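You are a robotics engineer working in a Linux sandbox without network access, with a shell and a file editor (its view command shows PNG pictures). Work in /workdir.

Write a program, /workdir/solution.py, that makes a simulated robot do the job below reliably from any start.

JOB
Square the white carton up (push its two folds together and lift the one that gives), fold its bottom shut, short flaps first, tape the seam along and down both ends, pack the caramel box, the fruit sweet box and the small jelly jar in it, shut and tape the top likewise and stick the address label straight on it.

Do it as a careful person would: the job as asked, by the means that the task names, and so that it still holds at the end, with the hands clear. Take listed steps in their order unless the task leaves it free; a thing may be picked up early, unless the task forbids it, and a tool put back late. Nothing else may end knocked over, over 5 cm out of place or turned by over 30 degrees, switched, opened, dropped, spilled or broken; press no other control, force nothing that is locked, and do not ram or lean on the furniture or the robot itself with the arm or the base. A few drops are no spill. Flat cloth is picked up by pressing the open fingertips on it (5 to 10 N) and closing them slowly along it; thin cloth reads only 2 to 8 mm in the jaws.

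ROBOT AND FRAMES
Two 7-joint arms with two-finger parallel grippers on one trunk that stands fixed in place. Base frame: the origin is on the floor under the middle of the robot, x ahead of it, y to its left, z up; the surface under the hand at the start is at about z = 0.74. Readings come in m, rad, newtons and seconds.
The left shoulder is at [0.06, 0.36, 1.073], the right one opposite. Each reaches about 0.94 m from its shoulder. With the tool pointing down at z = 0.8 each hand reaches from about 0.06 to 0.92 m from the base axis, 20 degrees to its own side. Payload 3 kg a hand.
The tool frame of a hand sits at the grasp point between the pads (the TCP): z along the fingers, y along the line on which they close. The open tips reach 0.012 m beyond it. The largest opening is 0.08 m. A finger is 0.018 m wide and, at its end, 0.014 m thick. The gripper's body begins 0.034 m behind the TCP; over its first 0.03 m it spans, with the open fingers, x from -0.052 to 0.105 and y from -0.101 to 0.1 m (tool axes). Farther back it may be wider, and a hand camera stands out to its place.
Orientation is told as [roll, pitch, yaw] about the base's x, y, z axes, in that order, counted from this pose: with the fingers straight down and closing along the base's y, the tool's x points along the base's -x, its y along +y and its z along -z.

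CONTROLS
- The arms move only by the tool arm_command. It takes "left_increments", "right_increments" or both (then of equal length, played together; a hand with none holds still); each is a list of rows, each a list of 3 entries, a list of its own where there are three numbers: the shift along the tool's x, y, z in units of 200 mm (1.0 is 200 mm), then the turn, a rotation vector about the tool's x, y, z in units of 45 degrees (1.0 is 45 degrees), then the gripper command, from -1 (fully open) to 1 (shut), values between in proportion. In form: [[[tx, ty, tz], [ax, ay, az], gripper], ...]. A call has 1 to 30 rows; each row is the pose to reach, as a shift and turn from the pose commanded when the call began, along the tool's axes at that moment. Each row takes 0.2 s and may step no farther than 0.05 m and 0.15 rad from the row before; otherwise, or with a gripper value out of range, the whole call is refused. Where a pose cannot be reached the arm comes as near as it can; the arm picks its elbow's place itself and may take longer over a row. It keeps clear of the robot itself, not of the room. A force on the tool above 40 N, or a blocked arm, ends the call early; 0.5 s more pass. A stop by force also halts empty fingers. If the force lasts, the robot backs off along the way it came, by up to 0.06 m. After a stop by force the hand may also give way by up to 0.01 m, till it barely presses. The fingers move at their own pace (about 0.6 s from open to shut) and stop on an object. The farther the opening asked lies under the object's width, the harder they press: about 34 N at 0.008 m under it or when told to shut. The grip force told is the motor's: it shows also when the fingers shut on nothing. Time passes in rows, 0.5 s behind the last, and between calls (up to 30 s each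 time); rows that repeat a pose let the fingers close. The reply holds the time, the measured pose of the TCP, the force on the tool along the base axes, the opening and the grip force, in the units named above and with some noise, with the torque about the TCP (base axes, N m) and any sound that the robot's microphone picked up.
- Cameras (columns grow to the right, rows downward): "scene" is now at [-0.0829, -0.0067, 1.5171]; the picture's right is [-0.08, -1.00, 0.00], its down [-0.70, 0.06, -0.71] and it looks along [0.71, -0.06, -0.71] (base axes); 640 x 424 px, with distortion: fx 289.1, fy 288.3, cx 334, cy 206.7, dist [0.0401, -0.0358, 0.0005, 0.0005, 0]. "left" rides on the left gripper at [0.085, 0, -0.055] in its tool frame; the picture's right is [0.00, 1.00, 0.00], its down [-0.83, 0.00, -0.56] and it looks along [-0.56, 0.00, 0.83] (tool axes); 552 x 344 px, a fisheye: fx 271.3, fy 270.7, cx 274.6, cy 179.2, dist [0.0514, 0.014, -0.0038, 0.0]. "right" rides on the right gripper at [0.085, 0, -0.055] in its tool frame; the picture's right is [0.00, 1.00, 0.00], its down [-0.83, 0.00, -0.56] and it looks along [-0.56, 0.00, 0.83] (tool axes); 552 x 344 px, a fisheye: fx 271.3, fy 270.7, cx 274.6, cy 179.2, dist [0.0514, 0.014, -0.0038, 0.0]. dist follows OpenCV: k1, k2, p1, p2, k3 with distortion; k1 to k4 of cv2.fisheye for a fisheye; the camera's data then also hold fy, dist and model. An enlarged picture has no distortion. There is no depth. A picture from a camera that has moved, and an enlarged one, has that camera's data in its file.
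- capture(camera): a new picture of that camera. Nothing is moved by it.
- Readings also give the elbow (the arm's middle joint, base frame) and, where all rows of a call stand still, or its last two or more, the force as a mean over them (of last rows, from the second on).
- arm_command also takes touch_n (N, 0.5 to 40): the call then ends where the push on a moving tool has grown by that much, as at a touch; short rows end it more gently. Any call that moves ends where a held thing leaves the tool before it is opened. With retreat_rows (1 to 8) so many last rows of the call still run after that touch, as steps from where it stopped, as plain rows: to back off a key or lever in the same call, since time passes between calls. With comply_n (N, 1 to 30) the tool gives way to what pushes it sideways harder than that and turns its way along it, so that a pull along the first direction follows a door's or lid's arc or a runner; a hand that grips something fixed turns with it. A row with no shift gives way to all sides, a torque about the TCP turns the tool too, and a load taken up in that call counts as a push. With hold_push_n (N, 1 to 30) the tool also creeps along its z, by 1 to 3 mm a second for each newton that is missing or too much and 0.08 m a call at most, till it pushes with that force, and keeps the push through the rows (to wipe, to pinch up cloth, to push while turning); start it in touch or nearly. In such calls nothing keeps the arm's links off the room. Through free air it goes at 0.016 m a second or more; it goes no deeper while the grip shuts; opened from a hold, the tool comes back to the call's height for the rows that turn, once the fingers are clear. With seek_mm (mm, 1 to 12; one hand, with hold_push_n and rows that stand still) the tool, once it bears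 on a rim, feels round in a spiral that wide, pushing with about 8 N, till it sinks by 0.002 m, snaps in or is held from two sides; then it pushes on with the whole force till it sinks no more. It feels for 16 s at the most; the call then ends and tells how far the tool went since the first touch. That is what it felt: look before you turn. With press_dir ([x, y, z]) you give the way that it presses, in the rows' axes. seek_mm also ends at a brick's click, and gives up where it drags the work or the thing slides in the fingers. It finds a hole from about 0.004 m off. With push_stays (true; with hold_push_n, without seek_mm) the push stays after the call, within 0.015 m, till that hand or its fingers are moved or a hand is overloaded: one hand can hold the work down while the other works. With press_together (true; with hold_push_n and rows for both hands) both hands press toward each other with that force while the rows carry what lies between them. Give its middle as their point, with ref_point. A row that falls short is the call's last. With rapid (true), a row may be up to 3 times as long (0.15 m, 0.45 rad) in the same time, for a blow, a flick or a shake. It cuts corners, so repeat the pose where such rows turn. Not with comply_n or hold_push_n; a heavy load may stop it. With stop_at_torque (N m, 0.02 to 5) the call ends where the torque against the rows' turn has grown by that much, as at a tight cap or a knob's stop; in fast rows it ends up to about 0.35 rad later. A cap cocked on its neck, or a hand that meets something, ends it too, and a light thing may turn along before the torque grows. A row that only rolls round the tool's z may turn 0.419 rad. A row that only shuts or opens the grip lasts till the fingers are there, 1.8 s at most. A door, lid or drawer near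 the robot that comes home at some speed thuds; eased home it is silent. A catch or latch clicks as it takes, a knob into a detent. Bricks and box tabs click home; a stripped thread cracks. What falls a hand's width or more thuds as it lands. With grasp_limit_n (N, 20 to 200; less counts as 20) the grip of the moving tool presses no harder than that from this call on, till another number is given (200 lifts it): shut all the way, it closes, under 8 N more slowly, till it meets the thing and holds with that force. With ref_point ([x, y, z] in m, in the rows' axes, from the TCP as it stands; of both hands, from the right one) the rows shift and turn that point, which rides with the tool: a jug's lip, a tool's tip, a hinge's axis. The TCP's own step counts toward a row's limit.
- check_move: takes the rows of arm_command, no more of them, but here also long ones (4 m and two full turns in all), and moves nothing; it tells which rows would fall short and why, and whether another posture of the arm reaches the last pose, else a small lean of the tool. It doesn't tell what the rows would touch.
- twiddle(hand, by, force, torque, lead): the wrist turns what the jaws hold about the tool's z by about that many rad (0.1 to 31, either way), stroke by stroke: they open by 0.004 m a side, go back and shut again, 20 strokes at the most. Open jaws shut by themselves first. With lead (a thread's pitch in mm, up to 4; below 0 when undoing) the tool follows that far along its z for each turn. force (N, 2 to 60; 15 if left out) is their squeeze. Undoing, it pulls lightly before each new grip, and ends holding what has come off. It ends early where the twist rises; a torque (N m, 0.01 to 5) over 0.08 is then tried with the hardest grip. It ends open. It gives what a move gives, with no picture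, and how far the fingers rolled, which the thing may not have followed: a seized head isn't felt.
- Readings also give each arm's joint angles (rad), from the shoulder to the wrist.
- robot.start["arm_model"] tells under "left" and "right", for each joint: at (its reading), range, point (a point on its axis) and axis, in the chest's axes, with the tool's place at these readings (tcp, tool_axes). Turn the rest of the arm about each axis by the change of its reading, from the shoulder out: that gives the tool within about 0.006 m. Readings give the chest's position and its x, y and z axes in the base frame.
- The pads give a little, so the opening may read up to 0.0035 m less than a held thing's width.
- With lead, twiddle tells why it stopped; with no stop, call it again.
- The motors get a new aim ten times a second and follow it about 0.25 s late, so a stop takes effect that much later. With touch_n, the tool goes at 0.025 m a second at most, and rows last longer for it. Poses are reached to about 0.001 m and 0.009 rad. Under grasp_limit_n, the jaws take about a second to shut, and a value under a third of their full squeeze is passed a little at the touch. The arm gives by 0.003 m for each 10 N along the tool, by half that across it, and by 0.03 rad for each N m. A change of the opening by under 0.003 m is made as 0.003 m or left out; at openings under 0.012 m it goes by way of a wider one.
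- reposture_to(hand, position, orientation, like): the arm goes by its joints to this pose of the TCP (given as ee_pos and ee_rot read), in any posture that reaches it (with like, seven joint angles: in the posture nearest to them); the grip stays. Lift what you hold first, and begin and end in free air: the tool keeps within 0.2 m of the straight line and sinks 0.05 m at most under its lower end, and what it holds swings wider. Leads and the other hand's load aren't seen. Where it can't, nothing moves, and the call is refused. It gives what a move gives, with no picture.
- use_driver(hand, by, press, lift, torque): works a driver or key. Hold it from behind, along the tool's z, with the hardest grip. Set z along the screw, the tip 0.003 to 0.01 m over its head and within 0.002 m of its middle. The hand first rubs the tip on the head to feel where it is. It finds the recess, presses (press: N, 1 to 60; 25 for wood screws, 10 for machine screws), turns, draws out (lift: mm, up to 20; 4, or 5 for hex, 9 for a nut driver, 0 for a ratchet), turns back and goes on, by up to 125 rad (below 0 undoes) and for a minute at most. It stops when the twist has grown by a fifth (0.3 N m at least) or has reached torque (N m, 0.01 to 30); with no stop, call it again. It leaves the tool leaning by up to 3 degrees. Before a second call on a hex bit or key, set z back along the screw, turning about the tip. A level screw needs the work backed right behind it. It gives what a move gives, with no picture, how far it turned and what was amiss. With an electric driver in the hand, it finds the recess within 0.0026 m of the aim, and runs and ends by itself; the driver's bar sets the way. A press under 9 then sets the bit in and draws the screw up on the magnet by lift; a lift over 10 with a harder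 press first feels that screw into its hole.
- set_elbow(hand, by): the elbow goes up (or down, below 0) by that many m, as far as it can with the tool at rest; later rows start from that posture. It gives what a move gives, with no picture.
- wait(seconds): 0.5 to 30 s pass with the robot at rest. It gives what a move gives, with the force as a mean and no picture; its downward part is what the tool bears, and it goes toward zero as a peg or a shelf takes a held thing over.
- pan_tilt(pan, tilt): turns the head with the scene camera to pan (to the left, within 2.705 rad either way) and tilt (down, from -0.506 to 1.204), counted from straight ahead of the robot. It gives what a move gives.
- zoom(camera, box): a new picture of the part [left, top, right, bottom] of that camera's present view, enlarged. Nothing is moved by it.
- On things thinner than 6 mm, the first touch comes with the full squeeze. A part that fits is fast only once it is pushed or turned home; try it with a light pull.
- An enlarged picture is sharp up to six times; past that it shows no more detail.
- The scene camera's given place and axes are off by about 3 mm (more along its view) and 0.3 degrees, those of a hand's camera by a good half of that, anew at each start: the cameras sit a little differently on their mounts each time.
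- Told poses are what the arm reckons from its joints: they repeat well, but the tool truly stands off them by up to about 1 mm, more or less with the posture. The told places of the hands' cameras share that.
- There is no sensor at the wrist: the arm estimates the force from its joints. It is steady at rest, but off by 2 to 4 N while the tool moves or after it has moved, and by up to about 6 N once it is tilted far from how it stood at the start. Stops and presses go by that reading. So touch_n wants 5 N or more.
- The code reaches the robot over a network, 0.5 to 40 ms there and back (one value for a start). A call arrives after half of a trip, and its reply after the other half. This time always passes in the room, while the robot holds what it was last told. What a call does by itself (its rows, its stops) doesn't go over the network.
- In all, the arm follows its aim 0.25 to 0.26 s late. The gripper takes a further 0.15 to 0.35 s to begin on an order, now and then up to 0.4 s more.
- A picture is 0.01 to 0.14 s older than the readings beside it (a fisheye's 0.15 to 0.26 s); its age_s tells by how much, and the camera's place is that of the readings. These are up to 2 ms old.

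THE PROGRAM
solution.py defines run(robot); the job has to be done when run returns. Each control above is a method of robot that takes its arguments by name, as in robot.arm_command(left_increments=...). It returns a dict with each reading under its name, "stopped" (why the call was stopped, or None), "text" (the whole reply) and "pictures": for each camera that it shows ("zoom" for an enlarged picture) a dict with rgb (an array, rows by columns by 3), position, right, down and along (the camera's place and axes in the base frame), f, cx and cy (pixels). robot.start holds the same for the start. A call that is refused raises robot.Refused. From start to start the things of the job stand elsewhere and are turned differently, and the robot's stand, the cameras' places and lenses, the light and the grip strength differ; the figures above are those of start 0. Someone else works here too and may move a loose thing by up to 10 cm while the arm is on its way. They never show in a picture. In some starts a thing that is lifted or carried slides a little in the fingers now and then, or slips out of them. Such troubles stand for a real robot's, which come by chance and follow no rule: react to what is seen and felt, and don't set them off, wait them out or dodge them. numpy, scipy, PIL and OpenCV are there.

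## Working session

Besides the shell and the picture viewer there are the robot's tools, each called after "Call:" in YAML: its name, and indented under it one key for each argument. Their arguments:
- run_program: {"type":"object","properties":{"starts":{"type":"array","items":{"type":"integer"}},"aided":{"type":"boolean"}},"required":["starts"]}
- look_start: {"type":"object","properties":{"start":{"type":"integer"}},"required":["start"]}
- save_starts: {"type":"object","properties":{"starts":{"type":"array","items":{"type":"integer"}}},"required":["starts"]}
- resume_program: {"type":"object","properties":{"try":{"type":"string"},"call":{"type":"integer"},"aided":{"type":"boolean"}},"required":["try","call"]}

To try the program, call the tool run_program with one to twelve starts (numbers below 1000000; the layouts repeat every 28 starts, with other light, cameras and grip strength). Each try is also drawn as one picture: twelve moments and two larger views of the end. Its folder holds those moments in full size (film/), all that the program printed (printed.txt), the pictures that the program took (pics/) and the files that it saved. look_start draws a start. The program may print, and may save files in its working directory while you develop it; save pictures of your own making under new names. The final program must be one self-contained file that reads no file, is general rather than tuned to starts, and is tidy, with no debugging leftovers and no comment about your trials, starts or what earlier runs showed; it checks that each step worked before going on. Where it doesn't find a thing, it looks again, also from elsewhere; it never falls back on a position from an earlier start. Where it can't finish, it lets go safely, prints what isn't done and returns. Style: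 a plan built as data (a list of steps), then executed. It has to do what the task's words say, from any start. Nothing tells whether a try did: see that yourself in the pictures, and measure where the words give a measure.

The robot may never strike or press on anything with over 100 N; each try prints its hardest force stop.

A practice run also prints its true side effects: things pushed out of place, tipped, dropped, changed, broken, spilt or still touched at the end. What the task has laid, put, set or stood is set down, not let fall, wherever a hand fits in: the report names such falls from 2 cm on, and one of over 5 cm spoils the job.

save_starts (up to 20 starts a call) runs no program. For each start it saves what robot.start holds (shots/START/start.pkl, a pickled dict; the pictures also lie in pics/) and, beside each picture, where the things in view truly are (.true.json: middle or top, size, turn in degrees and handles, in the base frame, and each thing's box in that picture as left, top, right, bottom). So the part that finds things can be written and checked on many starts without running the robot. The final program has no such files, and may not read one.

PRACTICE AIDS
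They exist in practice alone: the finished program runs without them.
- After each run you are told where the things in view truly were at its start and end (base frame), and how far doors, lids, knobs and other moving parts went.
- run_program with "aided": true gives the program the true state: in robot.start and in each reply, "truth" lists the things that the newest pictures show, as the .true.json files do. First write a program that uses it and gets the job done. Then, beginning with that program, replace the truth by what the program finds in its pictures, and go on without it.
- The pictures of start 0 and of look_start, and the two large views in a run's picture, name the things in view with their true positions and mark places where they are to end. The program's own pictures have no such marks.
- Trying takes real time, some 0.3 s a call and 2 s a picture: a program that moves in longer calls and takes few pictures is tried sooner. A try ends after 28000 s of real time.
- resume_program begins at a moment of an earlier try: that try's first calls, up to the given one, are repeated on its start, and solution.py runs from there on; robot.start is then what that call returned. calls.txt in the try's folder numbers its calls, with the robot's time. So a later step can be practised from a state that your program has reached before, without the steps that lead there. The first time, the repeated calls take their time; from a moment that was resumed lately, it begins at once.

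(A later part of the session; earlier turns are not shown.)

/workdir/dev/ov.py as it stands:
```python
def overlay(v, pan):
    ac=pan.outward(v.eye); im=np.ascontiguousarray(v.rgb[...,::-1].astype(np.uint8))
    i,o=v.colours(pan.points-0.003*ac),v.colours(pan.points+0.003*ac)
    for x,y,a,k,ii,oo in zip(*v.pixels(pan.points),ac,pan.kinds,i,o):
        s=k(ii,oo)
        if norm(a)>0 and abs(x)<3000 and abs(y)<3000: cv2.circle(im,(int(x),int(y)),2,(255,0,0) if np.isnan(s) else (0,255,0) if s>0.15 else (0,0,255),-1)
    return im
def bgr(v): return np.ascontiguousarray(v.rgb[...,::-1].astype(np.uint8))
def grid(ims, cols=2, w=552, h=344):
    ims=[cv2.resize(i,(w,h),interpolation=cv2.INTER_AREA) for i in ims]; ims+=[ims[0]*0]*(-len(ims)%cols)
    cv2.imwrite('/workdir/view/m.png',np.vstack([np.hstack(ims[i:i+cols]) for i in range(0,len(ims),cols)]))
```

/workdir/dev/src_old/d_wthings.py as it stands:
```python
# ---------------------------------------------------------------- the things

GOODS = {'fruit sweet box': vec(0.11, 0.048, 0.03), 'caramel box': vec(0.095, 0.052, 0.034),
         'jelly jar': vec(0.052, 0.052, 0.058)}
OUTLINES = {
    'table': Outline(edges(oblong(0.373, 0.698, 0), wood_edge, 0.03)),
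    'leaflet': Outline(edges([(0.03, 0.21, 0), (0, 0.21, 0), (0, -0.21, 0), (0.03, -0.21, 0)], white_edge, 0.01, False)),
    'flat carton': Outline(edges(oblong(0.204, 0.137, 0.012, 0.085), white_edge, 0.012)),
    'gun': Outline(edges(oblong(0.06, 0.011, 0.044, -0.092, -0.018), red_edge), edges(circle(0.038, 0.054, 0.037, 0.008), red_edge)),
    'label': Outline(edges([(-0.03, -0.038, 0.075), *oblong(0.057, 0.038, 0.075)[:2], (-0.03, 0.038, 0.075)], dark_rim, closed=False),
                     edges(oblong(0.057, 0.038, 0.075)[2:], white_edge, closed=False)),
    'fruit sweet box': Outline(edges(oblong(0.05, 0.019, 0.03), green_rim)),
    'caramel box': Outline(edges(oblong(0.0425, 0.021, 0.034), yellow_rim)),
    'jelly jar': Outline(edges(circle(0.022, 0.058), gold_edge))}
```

View /workdir/view/m.png

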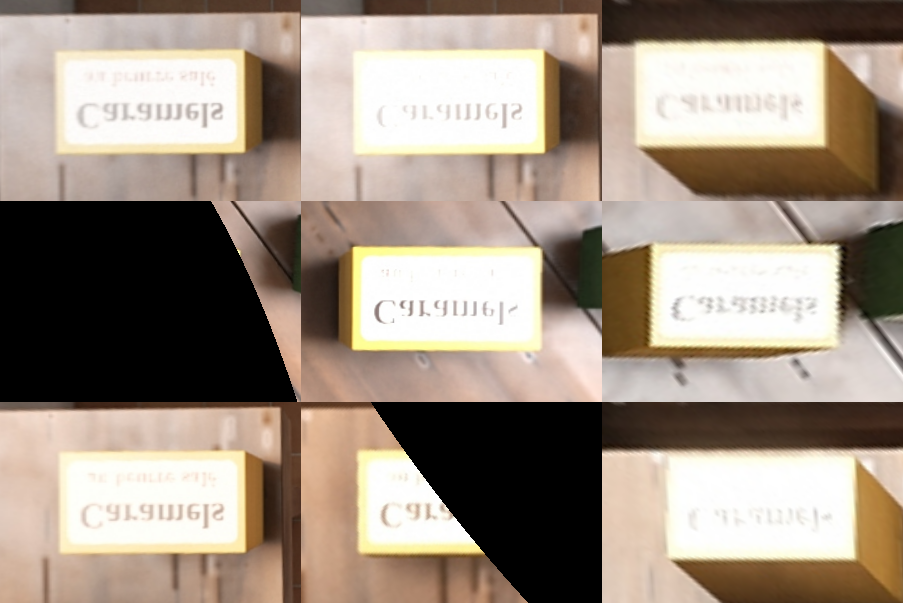

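```bash
cd /workdir && wc -c src/* && cat src/d_view.py
```

```text
  3934 src/a_geom.py
  5156 src/b_arm.py
 13961 src/c_rig.py
 10600 src/d_view.py
  6095 src/d_wthings.py
 14023 src/e_paths.py
 14686 src/f_job.py
 34974 src/g_steps.py
  2485 src/h_plan.py
105914 total
# ---------------------------------------------------------------- pictures

class View:
    """A picture with its camera and the balls that cover the robot's own parts."""

    def __init__(self, picture, middles, radii):
        self.data = picture
        self.eye = np.array(picture['position'])
        self.R = np.array([picture['right'], picture['down'], picture['along']])
        self.rgb = np.asarray(picture['rgb'], np.float32)
        outside = norm(middles - self.eye) > radii + 0.01
        self.middles, self.radii = middles[outside] - self.eye, radii[outside]

    def pixels(self, points):
        local = (points - self.eye) @ self.R.T
        x, y = np.moveaxis(local[..., :2] / np.maximum(local[..., 2:], 1e-3), -1, 0)
        r2 = x * x + y * y + 1e-12
        k = self.data.get('dist')
        if self.data.get('model') == 'fisheye':
            t = np.arctan(np.sqrt(r2))
            x, y = np.array([x, y]) * t * np.polyval([*k[::-1], 1], t * t) / np.sqrt(r2)
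        elif k is not None:
            scale = np.polyval([k[4], k[1], k[0], 1], np.minimum(r2, 2.2))
            x, y = (x * scale + 2 * k[2] * x * y + k[3] * (r2 + 2 * x * x),
                    y * scale + 2 * k[3] * x * y + k[2] * (r2 + 2 * y * y))
        return self.data['cx'] + self.data['f'] * x, self.data['cy'] + self.data.get('fy', self.data['f']) * y

    def hidden(self, points):
        rays = (points - self.eye).astype(np.float32)
        far = norm(rays)
        hit = np.zeros(far.shape, bool)
        for middle, radius in zip(self.middles.astype(np.float32), self.radii):
            depth = rays @ middle / far
            hit |= (depth > np.sqrt(middle @ middle - radius ** 2)) & (depth < far)
        return hit

    def colours(self, points):
        """The colour in which each point shows; not a number outside the picture or behind the robot."""
        x, y = self.pixels(points)
        rgb = np.stack([ndimage.map_coordinates(self.rgb[..., i], [y, x], order=1, cval=np.nan) for i in range(3)], -1)
        rgb[self.hidden(points)] = np.nan
        return rgb


def plane(box, size):
    """A grid of points over the top of a box."""
    a, b = (np.arange(-h, h + size / 2, size) for h in box.half[:2])
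    return box.at(0, 0, box.half[2]) + a[:, None, None] * box.R[:, 0] + b[:, None] * box.R[:, 1]


def ramp(value, low, high):
    return np.clip((value - low) / (high - low), 0, 1)


def tint(rgb, a, b):
    """How much stronger one channel is than another."""
    return np.log((rgb[..., a] + 6) / (rgb[..., b] + 6))


# How well the colours inside and outside of an edge suit each kind of edge, from 0 to 1.

def any_edge(inside, outside):
    return ramp(norm(np.log((inside + 10) / (outside + 10))), 0.08, 0.45)


def white_edge(inside, outside):
    return ramp(np.log((inside[..., 2] + 10) / (outside[..., 2] + 10)), 0.05, 0.35) * ramp(tint(inside, 0, 2), 0.5, 0.3)


def yellow_rim(inside, outside):
    yellow = ramp(tint(outside, 1, 2) - tint(outside, 0, 1), 0.05, 0.3) * ramp(tint(outside, 0, 1) - tint(inside, 0, 1), 0, 0.06)
    return white_edge(inside, outside) * yellow


def green_rim(inside, outside):
    return white_edge(inside, outside) * ramp(tint(outside, 1, 0) - tint(inside, 1, 0), -0.02, 0.08)


def dark_rim(inside, outside):
    return ramp(np.log((inside[..., 0] + 10) / (outside[..., 0] + 10)), 0.2, 0.7) * ramp(tint(outside, 0, 2), 0.25, 0.05)


def red_edge(inside, outside):
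    return ramp(tint(inside, 0, 1) - tint(outside, 0, 1), 0.05, 0.3) * ramp(tint(inside, 0, 1), 0.55, 0.8)


def gold_edge(inside, outside):
    gold = ramp(tint(inside, 1, 2) - tint(inside, 0, 1), 0.0, 0.2) * ramp(tint(inside, 0, 1), 0.5, 0.38)
    return any_edge(inside, outside) * np.maximum(gold, ramp(inside[..., 0], 205, 230))


def grey_edge(inside, outside):
    return any_edge(inside, outside) * ramp(tint(inside, 0, 2), 0.35, 0.2)


def wood_edge(inside, outside):
    return any_edge(inside, outside) * ramp(tint(inside, 0, 2), 0.1, 0.25)


class Outline:
    """Points on the edges of a thing, each with its way along the edge, its way outward and its kind of edge."""

    def __init__(self, *parts):
        self.points, self.along, self.out, self.kinds = (np.concatenate(column) for column in zip(*parts))

    def moved(self, pose):
        return Outline((self.points @ pose.R.T + pose.p, self.along @ pose.R.T, self.out @ pose.R.T, self.kinds))

    def outward(self, eye):
        """For each point, the way across the edge and out of the thing as it is seen from the eye."""
        across = unit(np.cross(self.along, self.points - eye))
        return across * np.sign((across * self.out).sum(1, keepdims=True))


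class Panels:
    """The outline of white panels, each given by a corner and two sides."""

    def __init__(self, panels):
        self.panels = np.array(panels)
        corner, a, b = self.panels.transpose(1, 0, 2)
        starts, sides = np.vstack([corner, corner + b, corner, corner + a]), np.vstack([a, a, b, b])
        self.points = (starts[:, None] + np.linspace(0.1, 0.9, 8)[:, None] * sides[:, None]).reshape(-1, 3)
        self.along = np.repeat(sides, 8, 0)
        self.kinds = [white_edge] * len(self.points)

    def covers(self, eye, points):
        corner, a, b = self.panels.transpose(1, 0, 2)
        depth, s, t = np.linalg.inv(np.stack([corner - eye, a, b], 2)).transpose(1, 0, 2) @ (points - eye).T
        return ((s > 0) & (s < depth) & (t > 0) & (t < depth)).any(0)[:, None]

    def outward(self, eye):
        """As for an outline, but nought where a panel lies on both sides of the edge."""
        across = unit(np.cross(self.along, self.points - eye))
        return across * (1.0 * self.covers(eye, self.points - 0.003 * across) - self.covers(eye, self.points + 0.003 * across))


def edges(corners, kind, spacing=0.008, closed=True):
    """Part of an outline: level edges that run anticlockwise."""
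    corners = np.array(corners, float)
    points, along = [], []
    for a, b in zip(corners, np.roll(corners, -1, 0)[:None if closed else -1]):
        count = max(1, round(norm(b - a) / spacing))
        points += [a + (b - a) * (i + 0.5) / count for i in range(count)]
        along += [unit(b - a)] * count
    return points, along, np.cross(along, Z), [kind] * len(points)


def oblong(a, b, z, x=0.0, y=0.0):
    return [(x + a, y - b, z), (x + a, y + b, z), (x - a, y + b, z), (x - a, y - b, z)]


def circle(radius, z, x=0.0, y=0.0):
    return [(x + radius * cos(a), y + radius * sin(a), z) for a in range(0, 360, 15)]


def spot(view, outline, area, yaws, cell=0.003, skip=()):
    """The best place (x, y, yaw) for an outline within an area, and how well it suits there."""
    margin = int(norm(outline.points[:, :2]).max() / cell) + 2
    level = TABLE + outline.points[:, 2].mean()
    grid = plane(Box((*area.c[:2], level), area.R, (*(area.half[:2] + margin * cell), 0)), cell)
    rgb = view.colours(grid)
    for box, level in product(skip, (0, 0.95)):
        height = box.c[2] + level * box.half[2]
        rgb[distance([box], view.eye + (grid - view.eye) * (height - view.eye[2]) / (grid[..., 2:] - view.eye[2])) < 0] = np.nan
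    shifted = [cv2.warpAffine(rgb, np.float32([[1, 0, 1.2 * sin(a)], [0, 1, 1.2 * cos(a)]]), rgb.shape[1::-1])
               for a in range(0, 360, 30)]
    suits = {kind: [cv2.blur(cv2.dilate(np.nan_to_num(kind(shifted[k], shifted[k - 6])), np.ones((2, 2))), (2, 2), anchor=(0, 0))
                    for k in range(12)] for kind in set(outline.kinds)}
    rows, columns = np.array(grid.shape[:2]) - 2 * margin
    best = (-1, None)
    for yaw in yaws:
        R = area.R.T @ turn(Z, yaw)
        total = np.zeros((rows, columns), np.float32)
        for point, out, kind in zip(outline.points @ R.T, outline.out @ R.T, outline.kinds):
            i, j = np.round(point[:2] / cell).astype(int) + margin
            total += suits[kind][round(heading(out) / 30)][i:i + rows, j:j + columns]
        i, j = np.unravel_index(total.argmax(), total.shape)
        if total[i, j] > best[0]:
            best = total[i, j], vec(*grid[i + margin, j + margin, :2], yaw)
    return best[1], best[0] / len(outline.points)


def hunt(view, model, guess):
    """The place (x, y, yaw) near the guess at which a model of panels suits best."""
    shifts = vec(*product(steps(-0.15, 0.15, 0.012), steps(-0.15, 0.15, 0.012), [0]))
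    best = (-1, None)
    for yaw in guess[2] + steps(-48, 48, 6):
        panels = model(*guess[:2], yaw, *guess[3:])
        across = 0.008 * panels.outward(view.eye)
        rim = norm(across) > 0
        inside, outside = (view.colours(shifts[:, None] + (panels.points + side * across)[rim]) for side in (-1, 1))
        scores = np.nan_to_num(white_edge(inside, outside), nan=0.3).mean(1)
        if scores.max() > best[0]:
            best = scores.max(), vec(*(guess[:2] + shifts[scores.argmax(), :2]), yaw)
    return best[1]


def fit(views, model, guess, doubt, reach=0.008):
    """The numbers that lay the model's outline on the edges in the views, and the share of it that is found."""
    values = guess = np.array(guess, float)
    for span in (reach, reach / 2, 0.003):
        outline, marks, seen = model(*values), [], 0
        for view in views:
            across = outline.outward(view.eye)
            pixel = np.median(norm(outline.points - view.eye)) / view.data['f']
            offsets = np.arange(-span - pixel, span + 1.01 * pixel, pixel / 4)
            rgb = view.colours(outline.points[:, None] + offsets[:, None] * across[:, None])
            inside, outside, offsets = rgb[:, :-8], rgb[:, 8:], offsets[4:-4]
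            strength = norm(inside - outside)
            shown = np.isfinite(strength).all(1) & (norm(across) > 0)
            suits = np.array([kind(i, o) for kind, i, o in zip(outline.kinds, inside, outside)])
            strength = np.nan_to_num(strength * (ndimage.maximum_filter1d(np.nan_to_num(suits), 7) > 0.15))
            pick = (strength * np.exp(-0.5 * (offsets / span) ** 2)).argmax(1)
            good = shown & (strength.max(1) > 8)
            marks.append((good, (outline.points + offsets[pick, None] * across)[good], across[good]))
            seen += shown.sum()

        def misses(values):
            points = model(*values).points
            return np.hstack([((points[good] - mark) * across).sum(1) / 0.0008 for good, mark, across in marks])

        values = least_squares(lambda v: np.hstack([misses(v), (v - guess) / doubt]), values, loss='cauchy', x_scale=doubt).x
    return values, (np.abs(misses(values)) < 2.5).sum() / max(seen, 0.4 * len(outline.points))
```

```bash
cd /workdir && cat src/d_wthings.py && cat dev/st.py
```

```text
# ---------------------------------------------------------------- the things
# The carton's axes are u (along its long walls, to the right), w (level, away from the robot) and up.

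LONG, WIDE, HIGH, FLAP, CARD = 0.12, 0.085, 0.053, 0.086, 0.0035    # half lengths of the walls; flap; thickness
FOLDS = (-0.122, 0.292)     # where the flat carton ends along u
FLAT = 2    # the angle of its short walls as it comes
CARAMEL, FRUIT, JAR = 'caramel box', 'fruit sweet box', 'jelly jar'
GOODS = {CARAMEL: vec(0.095, 0.052, 0.034), FRUIT: vec(0.11, 0.048, 0.03), JAR: vec(0.052, 0.052, 0.058)}


def block(x, y, z):
    """The box that spans these three ranges."""
    return Box(np.mean([x, y, z], 1), np.eye(3), np.ptp([x, y, z], axis=1) / 2)


def goods_blocks(name):
    length, width, height = GOODS[name]
    return [block((-length / 2, length / 2), (-width / 2, width / 2), (0, height))]


# Each thing that lies on the table: its outline, the turns and the grid to search with, and the blocks that it fills.
Thing = namedtuple('Thing', 'outline yaws cell blocks')
THINGS = {
    'table': Thing(
        Outline(edges(oblong(0.373, 0.698, 0), wood_edge, 0.03)), range(-25, 26), 0.008,
        [block((-0.378, 0.4), (-0.7, 0.7), (-0.7, 0)), block((0.19, 0.4), (-0.7, 0.7), (0, 0.34)),
         block((0.4, 1), (-2, 2), (-0.7, 2)), block((-2, 1), (-2, -0.98), (-0.7, 2))]),
    'leaflet': Thing(
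        Outline(edges([(0.03, 0.21, 0), (0, 0.21, 0), (0, -0.21, 0), (0.03, -0.21, 0)], white_edge, 0.01, False)),
        range(-44, 45, 2), 0.005, [block((0.033 * i, 0.2), (-0.21, 0.21), (0, 0.067 * (i + 1))) for i in range(4)]),
    'flat carton': Thing(
        Outline(edges([(0.2875, -0.139, 0.0135), (0.2875, 0.139, 0.0135), (0.05, 0.139, 0.012), (-0.119, 0.139, 0.0035),
                       (-0.119, -0.139, 0.0035), (0.05, -0.139, 0.012)], white_edge, 0.012)),
        range(-140, -39, 2), 0.006, [block(FOLDS, (-0.139, 0.139), (0, 0.014))]),
    'tape gun': Thing(
        Outline(edges(oblong(0.06, 0.011, 0.044, -0.092, -0.018), red_edge), edges(circle(0.038, 0.054, 0.037, 0.008), red_edge)),
        range(-180, 180, 3), 0.003,
        [block((-0.154, -0.017), (-0.031, -0.005), (0, 0.048)), block((-0.017, 0.091), (-0.05, 0.063), (0, 0.058)),
         block((0.091, 0.154), (-0.063, -0.01), (0, 0.058))]),
    'label': Thing(
        Outline(edges([(-0.03, -0.038, 0.075), *oblong(0.057, 0.038, 0.075)[:2], (-0.03, 0.038, 0.075)], dark_rim, closed=False),
                edges(oblong(0.057, 0.038, 0.075)[2:], white_edge, closed=False)),
        range(-76, 77, 4), 0.003,
        [block((-0.034, 0.086), (-0.061, 0.061), (0, 0.076)), block((-0.057, 0), (-0.038, 0.038), (0.07, 0.076))]),
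    FRUIT: Thing(Outline(edges(oblong(0.05, 0.019, 0.03), green_rim)), range(0, 180, 5), 0.003, goods_blocks(FRUIT)),
    CARAMEL: Thing(Outline(edges(oblong(0.0425, 0.021, 0.034), yellow_rim)), range(0, 180, 5), 0.003, goods_blocks(CARAMEL)),
    JAR: Thing(Outline(edges(circle(0.022, 0.058), gold_edge)), [0], 0.003, goods_blocks(JAR))}
OVERTURNED_GUN = Thing(
    Outline(edges(oblong(0.052, 0.011, 0.036, -0.1, 0.018), red_edge, 0.016),
            edges(circle(0.038, 0.053, 0.037, -0.006)[14:23], red_edge, 0.005, False),
            edges([(-0.045, -0.022, 0.05), (0.062, -0.023, 0.058), (0.143, 0.052, 0.06), (-0.046, 0.041, 0.045)], grey_edge)),
    range(-180, 180, 3), 0.003, [Box(box.c * (1, -1, 1), box.R, box.half) for box in THINGS['tape gun'].blocks])
FALLEN = {'tape gun': [OVERTURNED_GUN]}    # how else a thing may lie once it has slipped out of a hand


def placed(blocks, pose):
    return [Box(pose.at(*box.c), pose.R @ box.R, box.half) for box in blocks]


def prism(corner, a, b, c):
    """The six sides of a slanted block."""
    return [(corner + shift * k, p, q) for shift, p, q in ((a, b, c), (b, a, c), (c, a, b)) for k in (0, 1)]


def lying_tube(x, y, yaw, angle):
    """The opened carton on its front wall, with the short walls at this angle to it."""
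    pose = laid(x, y, yaw)
    u, w, _ = pose.R.T
    half = LONG + CARD / sin(max(angle, 60))
    return Panels(prism(pose.at(-half, -HIGH - FLAP + 0.001, 0), 2 * half * u, 2 * (HIGH + FLAP - 0.001) * w,
                        2 * WIDE * (u * cos(angle) + Z * sin(angle)) + 2 * CARD * Z))


class Carton:
    """The carton as it stands: its place, its height when shut, and how far its upper flaps are folded."""

    def __init__(self, place, height, short=0.0, long=0.0):
        self.place, self.height, self.short, self.long = vec(*place), height, short, long
        self.pose = laid(*place) + Z * height
        self.at = self.pose.at
        self.u, self.w, _ = self.pose.R.T

    def changed(self, **changes):
        return Carton(**dict(place=self.place, height=self.height, short=self.short, long=self.long) | changes)

    def panels(self, x, y, yaw, skew=0.0, *bends):
        """Its outline at another place, out of square by so much, and with each flap bent a little further."""
        top = laid(x, y, yaw) + Z * self.height
        u, w = top.R[:, 0], turn(Z, skew) @ top.R[:, 1]
        a, b = u * (LONG + CARD), w * (WIDE + CARD)
        panels = prism(top.p - a - b - Z * CARD / 2, 2 * a, 2 * b, Z * (CARD - self.height))
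        hinges = [(s * u, LONG, w * WIDE, 1.5, self.short) for s in (-1, 1)] + [(s * w, WIDE, u * LONG, 0.5, self.long) for s in (-1, 1)]
        for (out, reach, half, layers, angle), bend in zip(hinges, bends or [0] * 4):
            along = Z * cos(angle + bend) - out * sin(angle + bend)
            outside = out * cos(angle + bend) + Z * sin(angle + bend)
            panels.append((top.p + out * reach + (out / 2 + outside / 2 - Z * layers) * CARD - half, 2 * half, along * FLAP))
        return Panels(panels)

    def blocks(self):
        """Its walls and flaps, and its middle once the short flaps are down."""
        panels = self.panels(*self.place).panels
        return [Box(corner + (a + b) / 2, axes(np.cross(a, b), a), (norm(a) / 2, norm(b) / 2, 0))
                for corner, a, b in (panels if self.short else np.delete(panels, 4, 0))]


exec(open('/workdir/dev/fake.py').read())
exec(open('/workdir/dev/dbg.py').read())
Job.log = lambda *a: None
def state(run, step):
    st = _thaw(pickle.load(open(glob.glob('/workdir/runs/%s*/state%d.pkl' % (run, step))[0], 'rb')))
    job = Job(Fake()); job.__dict__.update(st['job']); job.rig.__dict__.update(st['rig']); return job
def pics(run):
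    out = pickle.load(open(glob.glob('/workdir/runs/%s*/pics.pkl' % run)[0], 'rb'))
    for p in out:
        d = dict(p['pic']); d['rgb'] = cv2.imdecode(d['rgb'], 1)[..., ::-1]; p['view'] = View(d, *robot_balls(*p['q'], p['op']))
    return out
L = pickle.load(open('/workdir/dev/layouts.pkl', 'rb'))
def mkjob(s):
    job = Job(Fake())
    for n, p in L[s].items(): job.note({'gun': 'tape gun'}.get(n, n), p)
    job.gun_home = job.places['tape gun']; return job
exec(open('/workdir/dev/ov.py').read())
```

```bash
cd /workdir && cat src/f_job.py && cat dev/ov.py
```

```text
# ---------------------------------------------------------------- finding and handling things

BOTTOM_UP, UPRIGHT = 2 * HIGH + FLAP + CARD / 2, 2 * HIGH + CARD    # heights of the carton

# What can be carried: its width in the jaws, the grip that it bears, the turn after which it looks the same, balls that cover it.
Load = namedtuple('Load', 'width force period balls')
LOADS = {name: Load(width - 0.002, 20, 30 if name == JAR else 180,
                    [(x, 0, height / 2 + 0.008, width / 2 + 0.006) for x in np.linspace(-1, 1, 3) * (length - width) / 2])
         for name, (length, width, height) in GOODS.items()}
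LOADS['tape gun'] = Load(0.022, 200, 360, GUN_BALLS)


def carried(balls, grip):
    return [(*grip.inverse().at(*ball[:3]), ball[3]) for ball in balls]


class Job:
    """What is known of the things on the table, and the ways of finding and handling them."""

    def __init__(self, robot):
        self.rig = Rig(robot)
        self.places = {}
        self.looks = {name: [thing] for name, thing in THINGS.items()}
        self.carton = None
        self.held = {}
        self.layout = None
        self.bench = None
        self.pinch = None
        self.tries = 0

    def note(self, name, place):
        self.places[name] = vec(*place)
        self.rig.room[name] = placed(self.looks[name][0].blocks, laid(*place))

    def note_tube(self, x, y, yaw, angle):
        self.places['tube'] = vec(x, y, yaw, angle)
        self.rig.room['carton'] = placed([block((-0.135, 0.13 + 2 * WIDE * max(0, cos(angle))), (-0.14, 0.14), (0, 0.18))], laid(x, y, yaw))

    def note_carton(self, **changes):
        self.carton = self.carton.changed(**changes)
        self.rig.room['carton'] = self.carton.blocks()

    def find(self, name, views, area, sure=0.45):
        """Looks for a thing within an area of these views; tells whether it is there."""
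        others = [box for n in (*THINGS, 'carton') if n not in (name, 'table') for box in self.rig.room.get(n, [])]
        place, score, view, thing = max(((*spot(view, thing.outline, area, thing.yaws, thing.cell, others), view, thing)
                                         for view in views for thing in self.looks[name]), key=lambda found: found[1])
        place, share = fit([view], lambda *at: thing.outline.moved(laid(*at)), place, vec(0.01, 0.01, 5))
        self.log('find', name, place, score, share)
        if score < sure or share < min(sure, 0.4):
            return False
        self.looks[name].sort(key=lambda look: look is not thing)
        self.note(name, place)
        return True

    def log(self, *words):
        pass

    def search(self, *names):
        """Looks for things all over the table: with the head first, then with the hands."""
        rig = self.rig
        rig.park(*HANDS)
        whole = rig.view('scene')
        if 'table' not in self.places and not self.find('table', [whole], Box((0.88, 0, 0), np.eye(3), (0.2, 0.4, 0)), 0.3):
            raise Failed('the table is not to be seen')
        table = laid(*self.places['table'])
        for name in names:
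            rig.room.pop(name, None)

        def vantages():
            yield [whole] + [rig.view('scene', [table.at(*p) for p in oblong(0.33, 0.45, 0, -0.07, y)]) for y in (0.25, -0.25)]
            for y in (0.45, 0.15, -0.15, -0.45):
                yield self.look_at(table.at(-0.15, y, 0), [HANDS[y < 0]])

        for views in vantages():
            names = [name for name in names if not self.find(name, views, Box(
                table.at(0.1 if name == 'leaflet' else -0.1, 0, 0), table.R, (0.16 if name == 'leaflet' else 0.28, 0.68, 0)))]
            if not names:
                return
        raise Failed('the %s is not to be seen' % names[0])

    def find_fallen(self, name):
        """Looks for a thing that has fallen, and sees from close by which way up it lies."""
        self.looks[name] = [THINGS[name], *FALLEN.get(name, [])]
        self.search(name)
        for _ in range(2):
            self.find(name, self.look_at(laid(*self.places[name]).p, HANDS), around(self.places[name], 0.22))
        del self.looks[name][1:]

    def look_at(self, target, hands):
        """Views of the target from above, by those of the hands that get there, or else by the head."""
        rig, cameras = self.rig, []
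        for hand in sorted(hands, key=lambda hand: norm(rig.pose(hand).p - target)):
            outs = [turn(Z, -SIDE[hand] * a) @ X for a in (140, 110, 170, 80)]
            with suppress(Unreachable):
                rig.approach(hand, [[Pose(target + out * 0.139 + Z * 0.277, axes(-Z, out), 0.08)] for out in outs], dislike=0.15)
                cameras.append(hand)
        return [rig.view(camera) for camera in sorted(cameras) or ['scene']]

    def reach_for(self, hand, name, paths, dislike=0.0):
        """Takes the hand to a thing and looks at it from there, till it lies as expected; gives the path that was chosen."""
        for _ in range(4):
            expected = self.places[name]
            index = self.rig.approach(hand, paths(laid(*expected)), [name], dislike)
            if not self.find(name, [self.rig.view(hand)], around(expected, 0.13)):
                self.search(name)
                continue
            swing = wrap(self.places[name][2] - expected[2], 180) * (name != JAR)
            self.note(name, (*self.places[name][:2], expected[2] + swing))
            if norm(self.places[name][:2] - expected[:2]) < 0.025 and abs(swing) < 8:
                return index, paths(laid(*self.places[name]))[index]
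        raise Failed('the %s does not stay where it is' % name)

    def measure(self, views, place, doubt):
        """The carton's place near this one according to the views, and the share of its outline that they show there."""
        values, share = fit(views, self.carton.panels, [*place, 0, 0, 0, 0, 0], vec(doubt, doubt, 400 * doubt, 4, 4, 4, 4, 4), 0.008 + 0.8 * doubt)
        self.log('sight' if doubt > 0.01 else 'confirm', values, share)
        return values[:3], share * (abs(values[3]) < 8)

    def sight(self, hands=HANDS):
        """Measures where the standing carton is, and pushes it back if it has left the place chosen for it."""
        rig = self.rig
        for tried in range(5):
            views = self.look_at(self.carton.at(0, 0, -0.03), hands)
            place, share = self.measure(views, self.carton.place, 0.02)
            if share < 0.75:
                place, share = max((place, share), self.measure(views, hunt(views[0], self.carton.panels, place), 0.02), key=lambda found: found[1])
            if share < 0.52:
                rig.park(*HANDS)
                self.note_carton(place=hunt(rig.view('scene'), self.carton.panels, self.carton.place))
                continue
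            self.note_carton(place=place)
            if norm((place - self.bench) / (1, 1, 250)) < 0.025 + 0.005 * tried or not self.push_carton():
                return views
        raise Failed('the carton does not stand as it should')

    def push_carton(self):
        """Pushes the standing carton toward its place, away from the table's edge first; tells whether a hand could do so."""
        rig, pushed = self.rig, False
        u, w, _ = laid(*self.bench).R.T
        ahead = [(along * ((laid(*self.bench).p - self.carton.pose.p) @ along), along, axis) for along, axis in ((u, X), (w, Y))]
        for shift, along, axis in sorted(ahead, key=lambda option: -option[0][0]):
            goal = vec(*(self.carton.pose.p + shift)[:2], self.bench[2])
            if norm((goal - self.carton.place) / (1, 1, 250)) > 0.012:
                paths = push_paths(self.carton, goal, -np.sign(shift @ along) * axis)
                with suppress(Failed):
                    hand, index = rig.approach_either(paths, ['carton', 'pushed'])
                    *push, away = paths[index]
                    rig.move(hand, *push, step=0.005, touch_n=12)
                    self.log('pushed', hand, shift)
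                    rig.move(hand, rig.pose(hand) + (away.p - push[-1].p))
                    self.note_carton(place=goal)
                    pushed = True
        return pushed

    def confirm(self, views):
        """Makes sure from these views that the carton still stands where it was measured, and gives its place in them."""
        place, share = self.measure(views, self.carton.place, 0.005)
        if share < 0.4 - 0.04 * self.tries or norm(place[:2] - self.carton.place[:2]) > 0.012 + 0.005 * self.tries:
            raise Failed('the carton has moved')
        return place

    def close_in(self, paths):
        """Takes both hands to the carton; gives the path that each of them is to follow."""
        self.sight()
        chosen = self.rig.approach_both(paths(self.carton), ['carton'])
        self.confirm([self.rig.view(camera) for camera in (*HANDS, 'scene')])
        return chosen

    def lower(self, hand, goal, beyond=0.0, force=8):
        """Lowers the hand to the goal or till it touches; tells how far above the goal it ended."""
        rig = self.rig
        if rig.pose(hand).p[2] < goal.p[2] + 0.012 or not rig.move(hand, goal + Z * 0.01, step=0.005, touch_n=12):
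            rig.move(hand, goal - Z * beyond, step=0.0013, touch_n=force)
        return rig.pose(hand).p[2] - goal.p[2]

    def rise(self, hand, by):
        self.rig.move(hand, self.rig.pose(hand) + Z * by)

    def drag(self, hand, path, force):
        """Presses the fingertips on a thing and slides it over the table; it turns only while it slides, so the way may have loops."""
        rig, (_, start, end, away) = self.rig, path
        loops = max(0, round((abs(heading(end.R @ start.R[0])) - 100 * norm(end.p - start.p)) / 4))
        poses = [start, *between([start, end], 0.006, 0.009 if loops else 0.03)]
        rig.move(hand, start + Z * 0.015)
        self.lower(hand, start, 0.012, 6)
        rig.press(hand, [rig.pose(hand)] * 4, -Z, force)
        rig.press(hand, [pose + 0.008 * (turn(Z, a) @ X - X) for pose, a in zip(poses, np.linspace(0, 360 * loops, len(poses)))], -Z, force)
        rig.move(hand, away)

    def slide(self, hand, name, goal, point, force):
        """Drags a thing by this point of it till it lies at the goal."""
        for tried in range(3 * self.tries, 3 * self.tries + 5):
            _, path = self.reach_for(hand, name, lambda pose: drag_paths(pose, laid(*goal), point), 0.02)
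            if norm(path[2].p - path[1].p) < 0.008 + 0.002 * tried and abs(wrap(self.places[name][2] - goal[2])) < 3 + tried:
                return
            self.drag(hand, path, force)
            self.note(name, goal)
        raise Failed('the %s does not slide along' % name)

    def grasp(self, hand, name, over, grip, up, force):
        """Comes down on a thing, shuts the jaws and lifts it; tells whether it came along."""
        rig, width = self.rig, LOADS[name].width
        rig.move(hand, over, between([over, grip], 0.011)[-6])
        if self.lower(hand, grip) < 0.004:
            rig.jaws(hand, 0, grasp_limit_n=force)
            self.log('grasp', rig.width(hand))
            if abs(rig.width(hand) - width) < 0.007:
                lost = rig.move(hand, grip.jaws(0) + Z * 0.01, up.jaws(0), step=0.01)
                if not lost and abs(rig.width(hand) - width) < 0.007:
                    del rig.room[name]
                    return True
        rig.jaws(hand, grip.opening)
        rig.move(hand, up.jaws(grip.opening))
        return False

    def take(self, hand, name, grips, dislike=0.0, skews=(0,)):
        """Picks a thing up with one of these grips; jaws that come down askew turn it as they shut."""
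        choices = [(grip, grip.turned(turn(Z, spin + skew), 0).jaws(0.08 if skew else grip.opening))
                   for skew in skews for grip in grips for spin in range(0, 360, LOADS[name].period)]
        for _ in range(4):
            index, (over, grip) = self.reach_for(hand, name, lambda pose: [[above(pose @ g), pose @ g] for _, g in choices], dislike)
            if self.grasp(hand, name, over, grip, over, LOADS[name].force):
                return self.hold(hand, name, choices[index][0])
        raise Failed('the %s cannot be gripped' % name)

    def hold(self, hand, name, grip):
        self.held[hand] = name, grip
        self.rig.load[hand] = carried(LOADS[name].balls, grip)

    def check_hold(self, hand):
        name, _ = self.held[hand]
        if abs(self.rig.width(hand) - LOADS[name].width) > 0.01:
            self.let_go(hand, 0.08)
            self.find_fallen(name)
            raise Failed('the %s has slipped out of the hand' % name)

    def back_off(self):
        """Lifts the hands clear of whatever they are near, takes them aside, and looks for what they have lost."""
        rig = self.rig
        hands = sorted(HANDS, key=lambda hand: -rig.pose(hand).p[2])
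        for hand, _ in product(hands, range(6)):
            with suppress(Failed):
                if rig.clearance(hand, rig.joints(hand)[None], ['arm'])[0] < 0.02:
                    rig.move(hand, rig.pose(hand) + Z * 0.05, step=0.005, touch_n=15)
        for hand in hands * 2:
            with suppress(Failed):
                rig.park(hand)
        for hand in list(self.held):
            with suppress(Failed):
                self.check_hold(hand)

    def give_up(self):
        """Sets down what the hands hold, each thing where it was taken from."""
        for hand, (name, _) in list(self.held.items()):
            with suppress(Failed):
                self.put(hand, [self.places[name] + Z * spin for spin in range(0, 360, 90)])
        self.back_off()

    def let_go(self, hand, opening):
        self.rig.jaws(hand, opening)
        self.rig.load[hand] = []
        del self.held[hand]

    def put(self, hand, places, dislike=0.02, droop=0.0):
        """Sets what the hand holds, which may hang lower by so much, down at one of these places on the table."""
        name, grip = self.held[hand]
        paths = [[above(goal) + Z * droop, goal + Z * 0.012] for place in places for goal in [laid(*place) @ grip.jaws(0)]]
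        index = self.rig.approach(hand, paths, dislike=dislike)
        over, near = paths[index]
        self.check_hold(hand)
        self.rig.move(hand, near + Z * 0.003, step=0.005, touch_n=15)
        self.lower(hand, near - Z * 0.012, 0.001)
        self.let_go(hand, grip.opening)
        self.note(name, places[index])
        self.rig.move(hand, over.jaws(grip.opening))


def around(place, reach):
    return Box((*place[:2], 0), np.eye(3), (reach, reach, 0))


def above(grip):
    """Where a hand waits before it goes to this grip."""
    return grip + unit(Z - grip.R[:, 2]) * 0.1


def overlay(v, pan):
    ac=pan.outward(v.eye); im=np.ascontiguousarray(v.rgb[...,::-1].astype(np.uint8))
    i,o=v.colours(pan.points-0.003*ac),v.colours(pan.points+0.003*ac)
    for x,y,a,k,ii,oo in zip(*v.pixels(pan.points),ac,pan.kinds,i,o):
        s=k(ii,oo)
        if norm(a)>0 and abs(x)<3000 and abs(y)<3000: cv2.circle(im,(int(x),int(y)),2,(255,0,0) if np.isnan(s) else (0,255,0) if s>0.15 else (0,0,255),-1)
    return im
def bgr(v): return np.ascontiguousarray(v.rgb[...,::-1].astype(np.uint8))
def grid(ims, cols=2, w=552, h=344):
    ims=[cv2.resize(i,(w,h),interpolation=cv2.INTER_AREA) for i in ims]; ims+=[ims[0]*0]*(-len(ims)%cols)
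    cv2.imwrite('/workdir/view/m.png',np.vstack([np.hstack(ims[i:i+cols]) for i in range(0,len(ims),cols)]))
```

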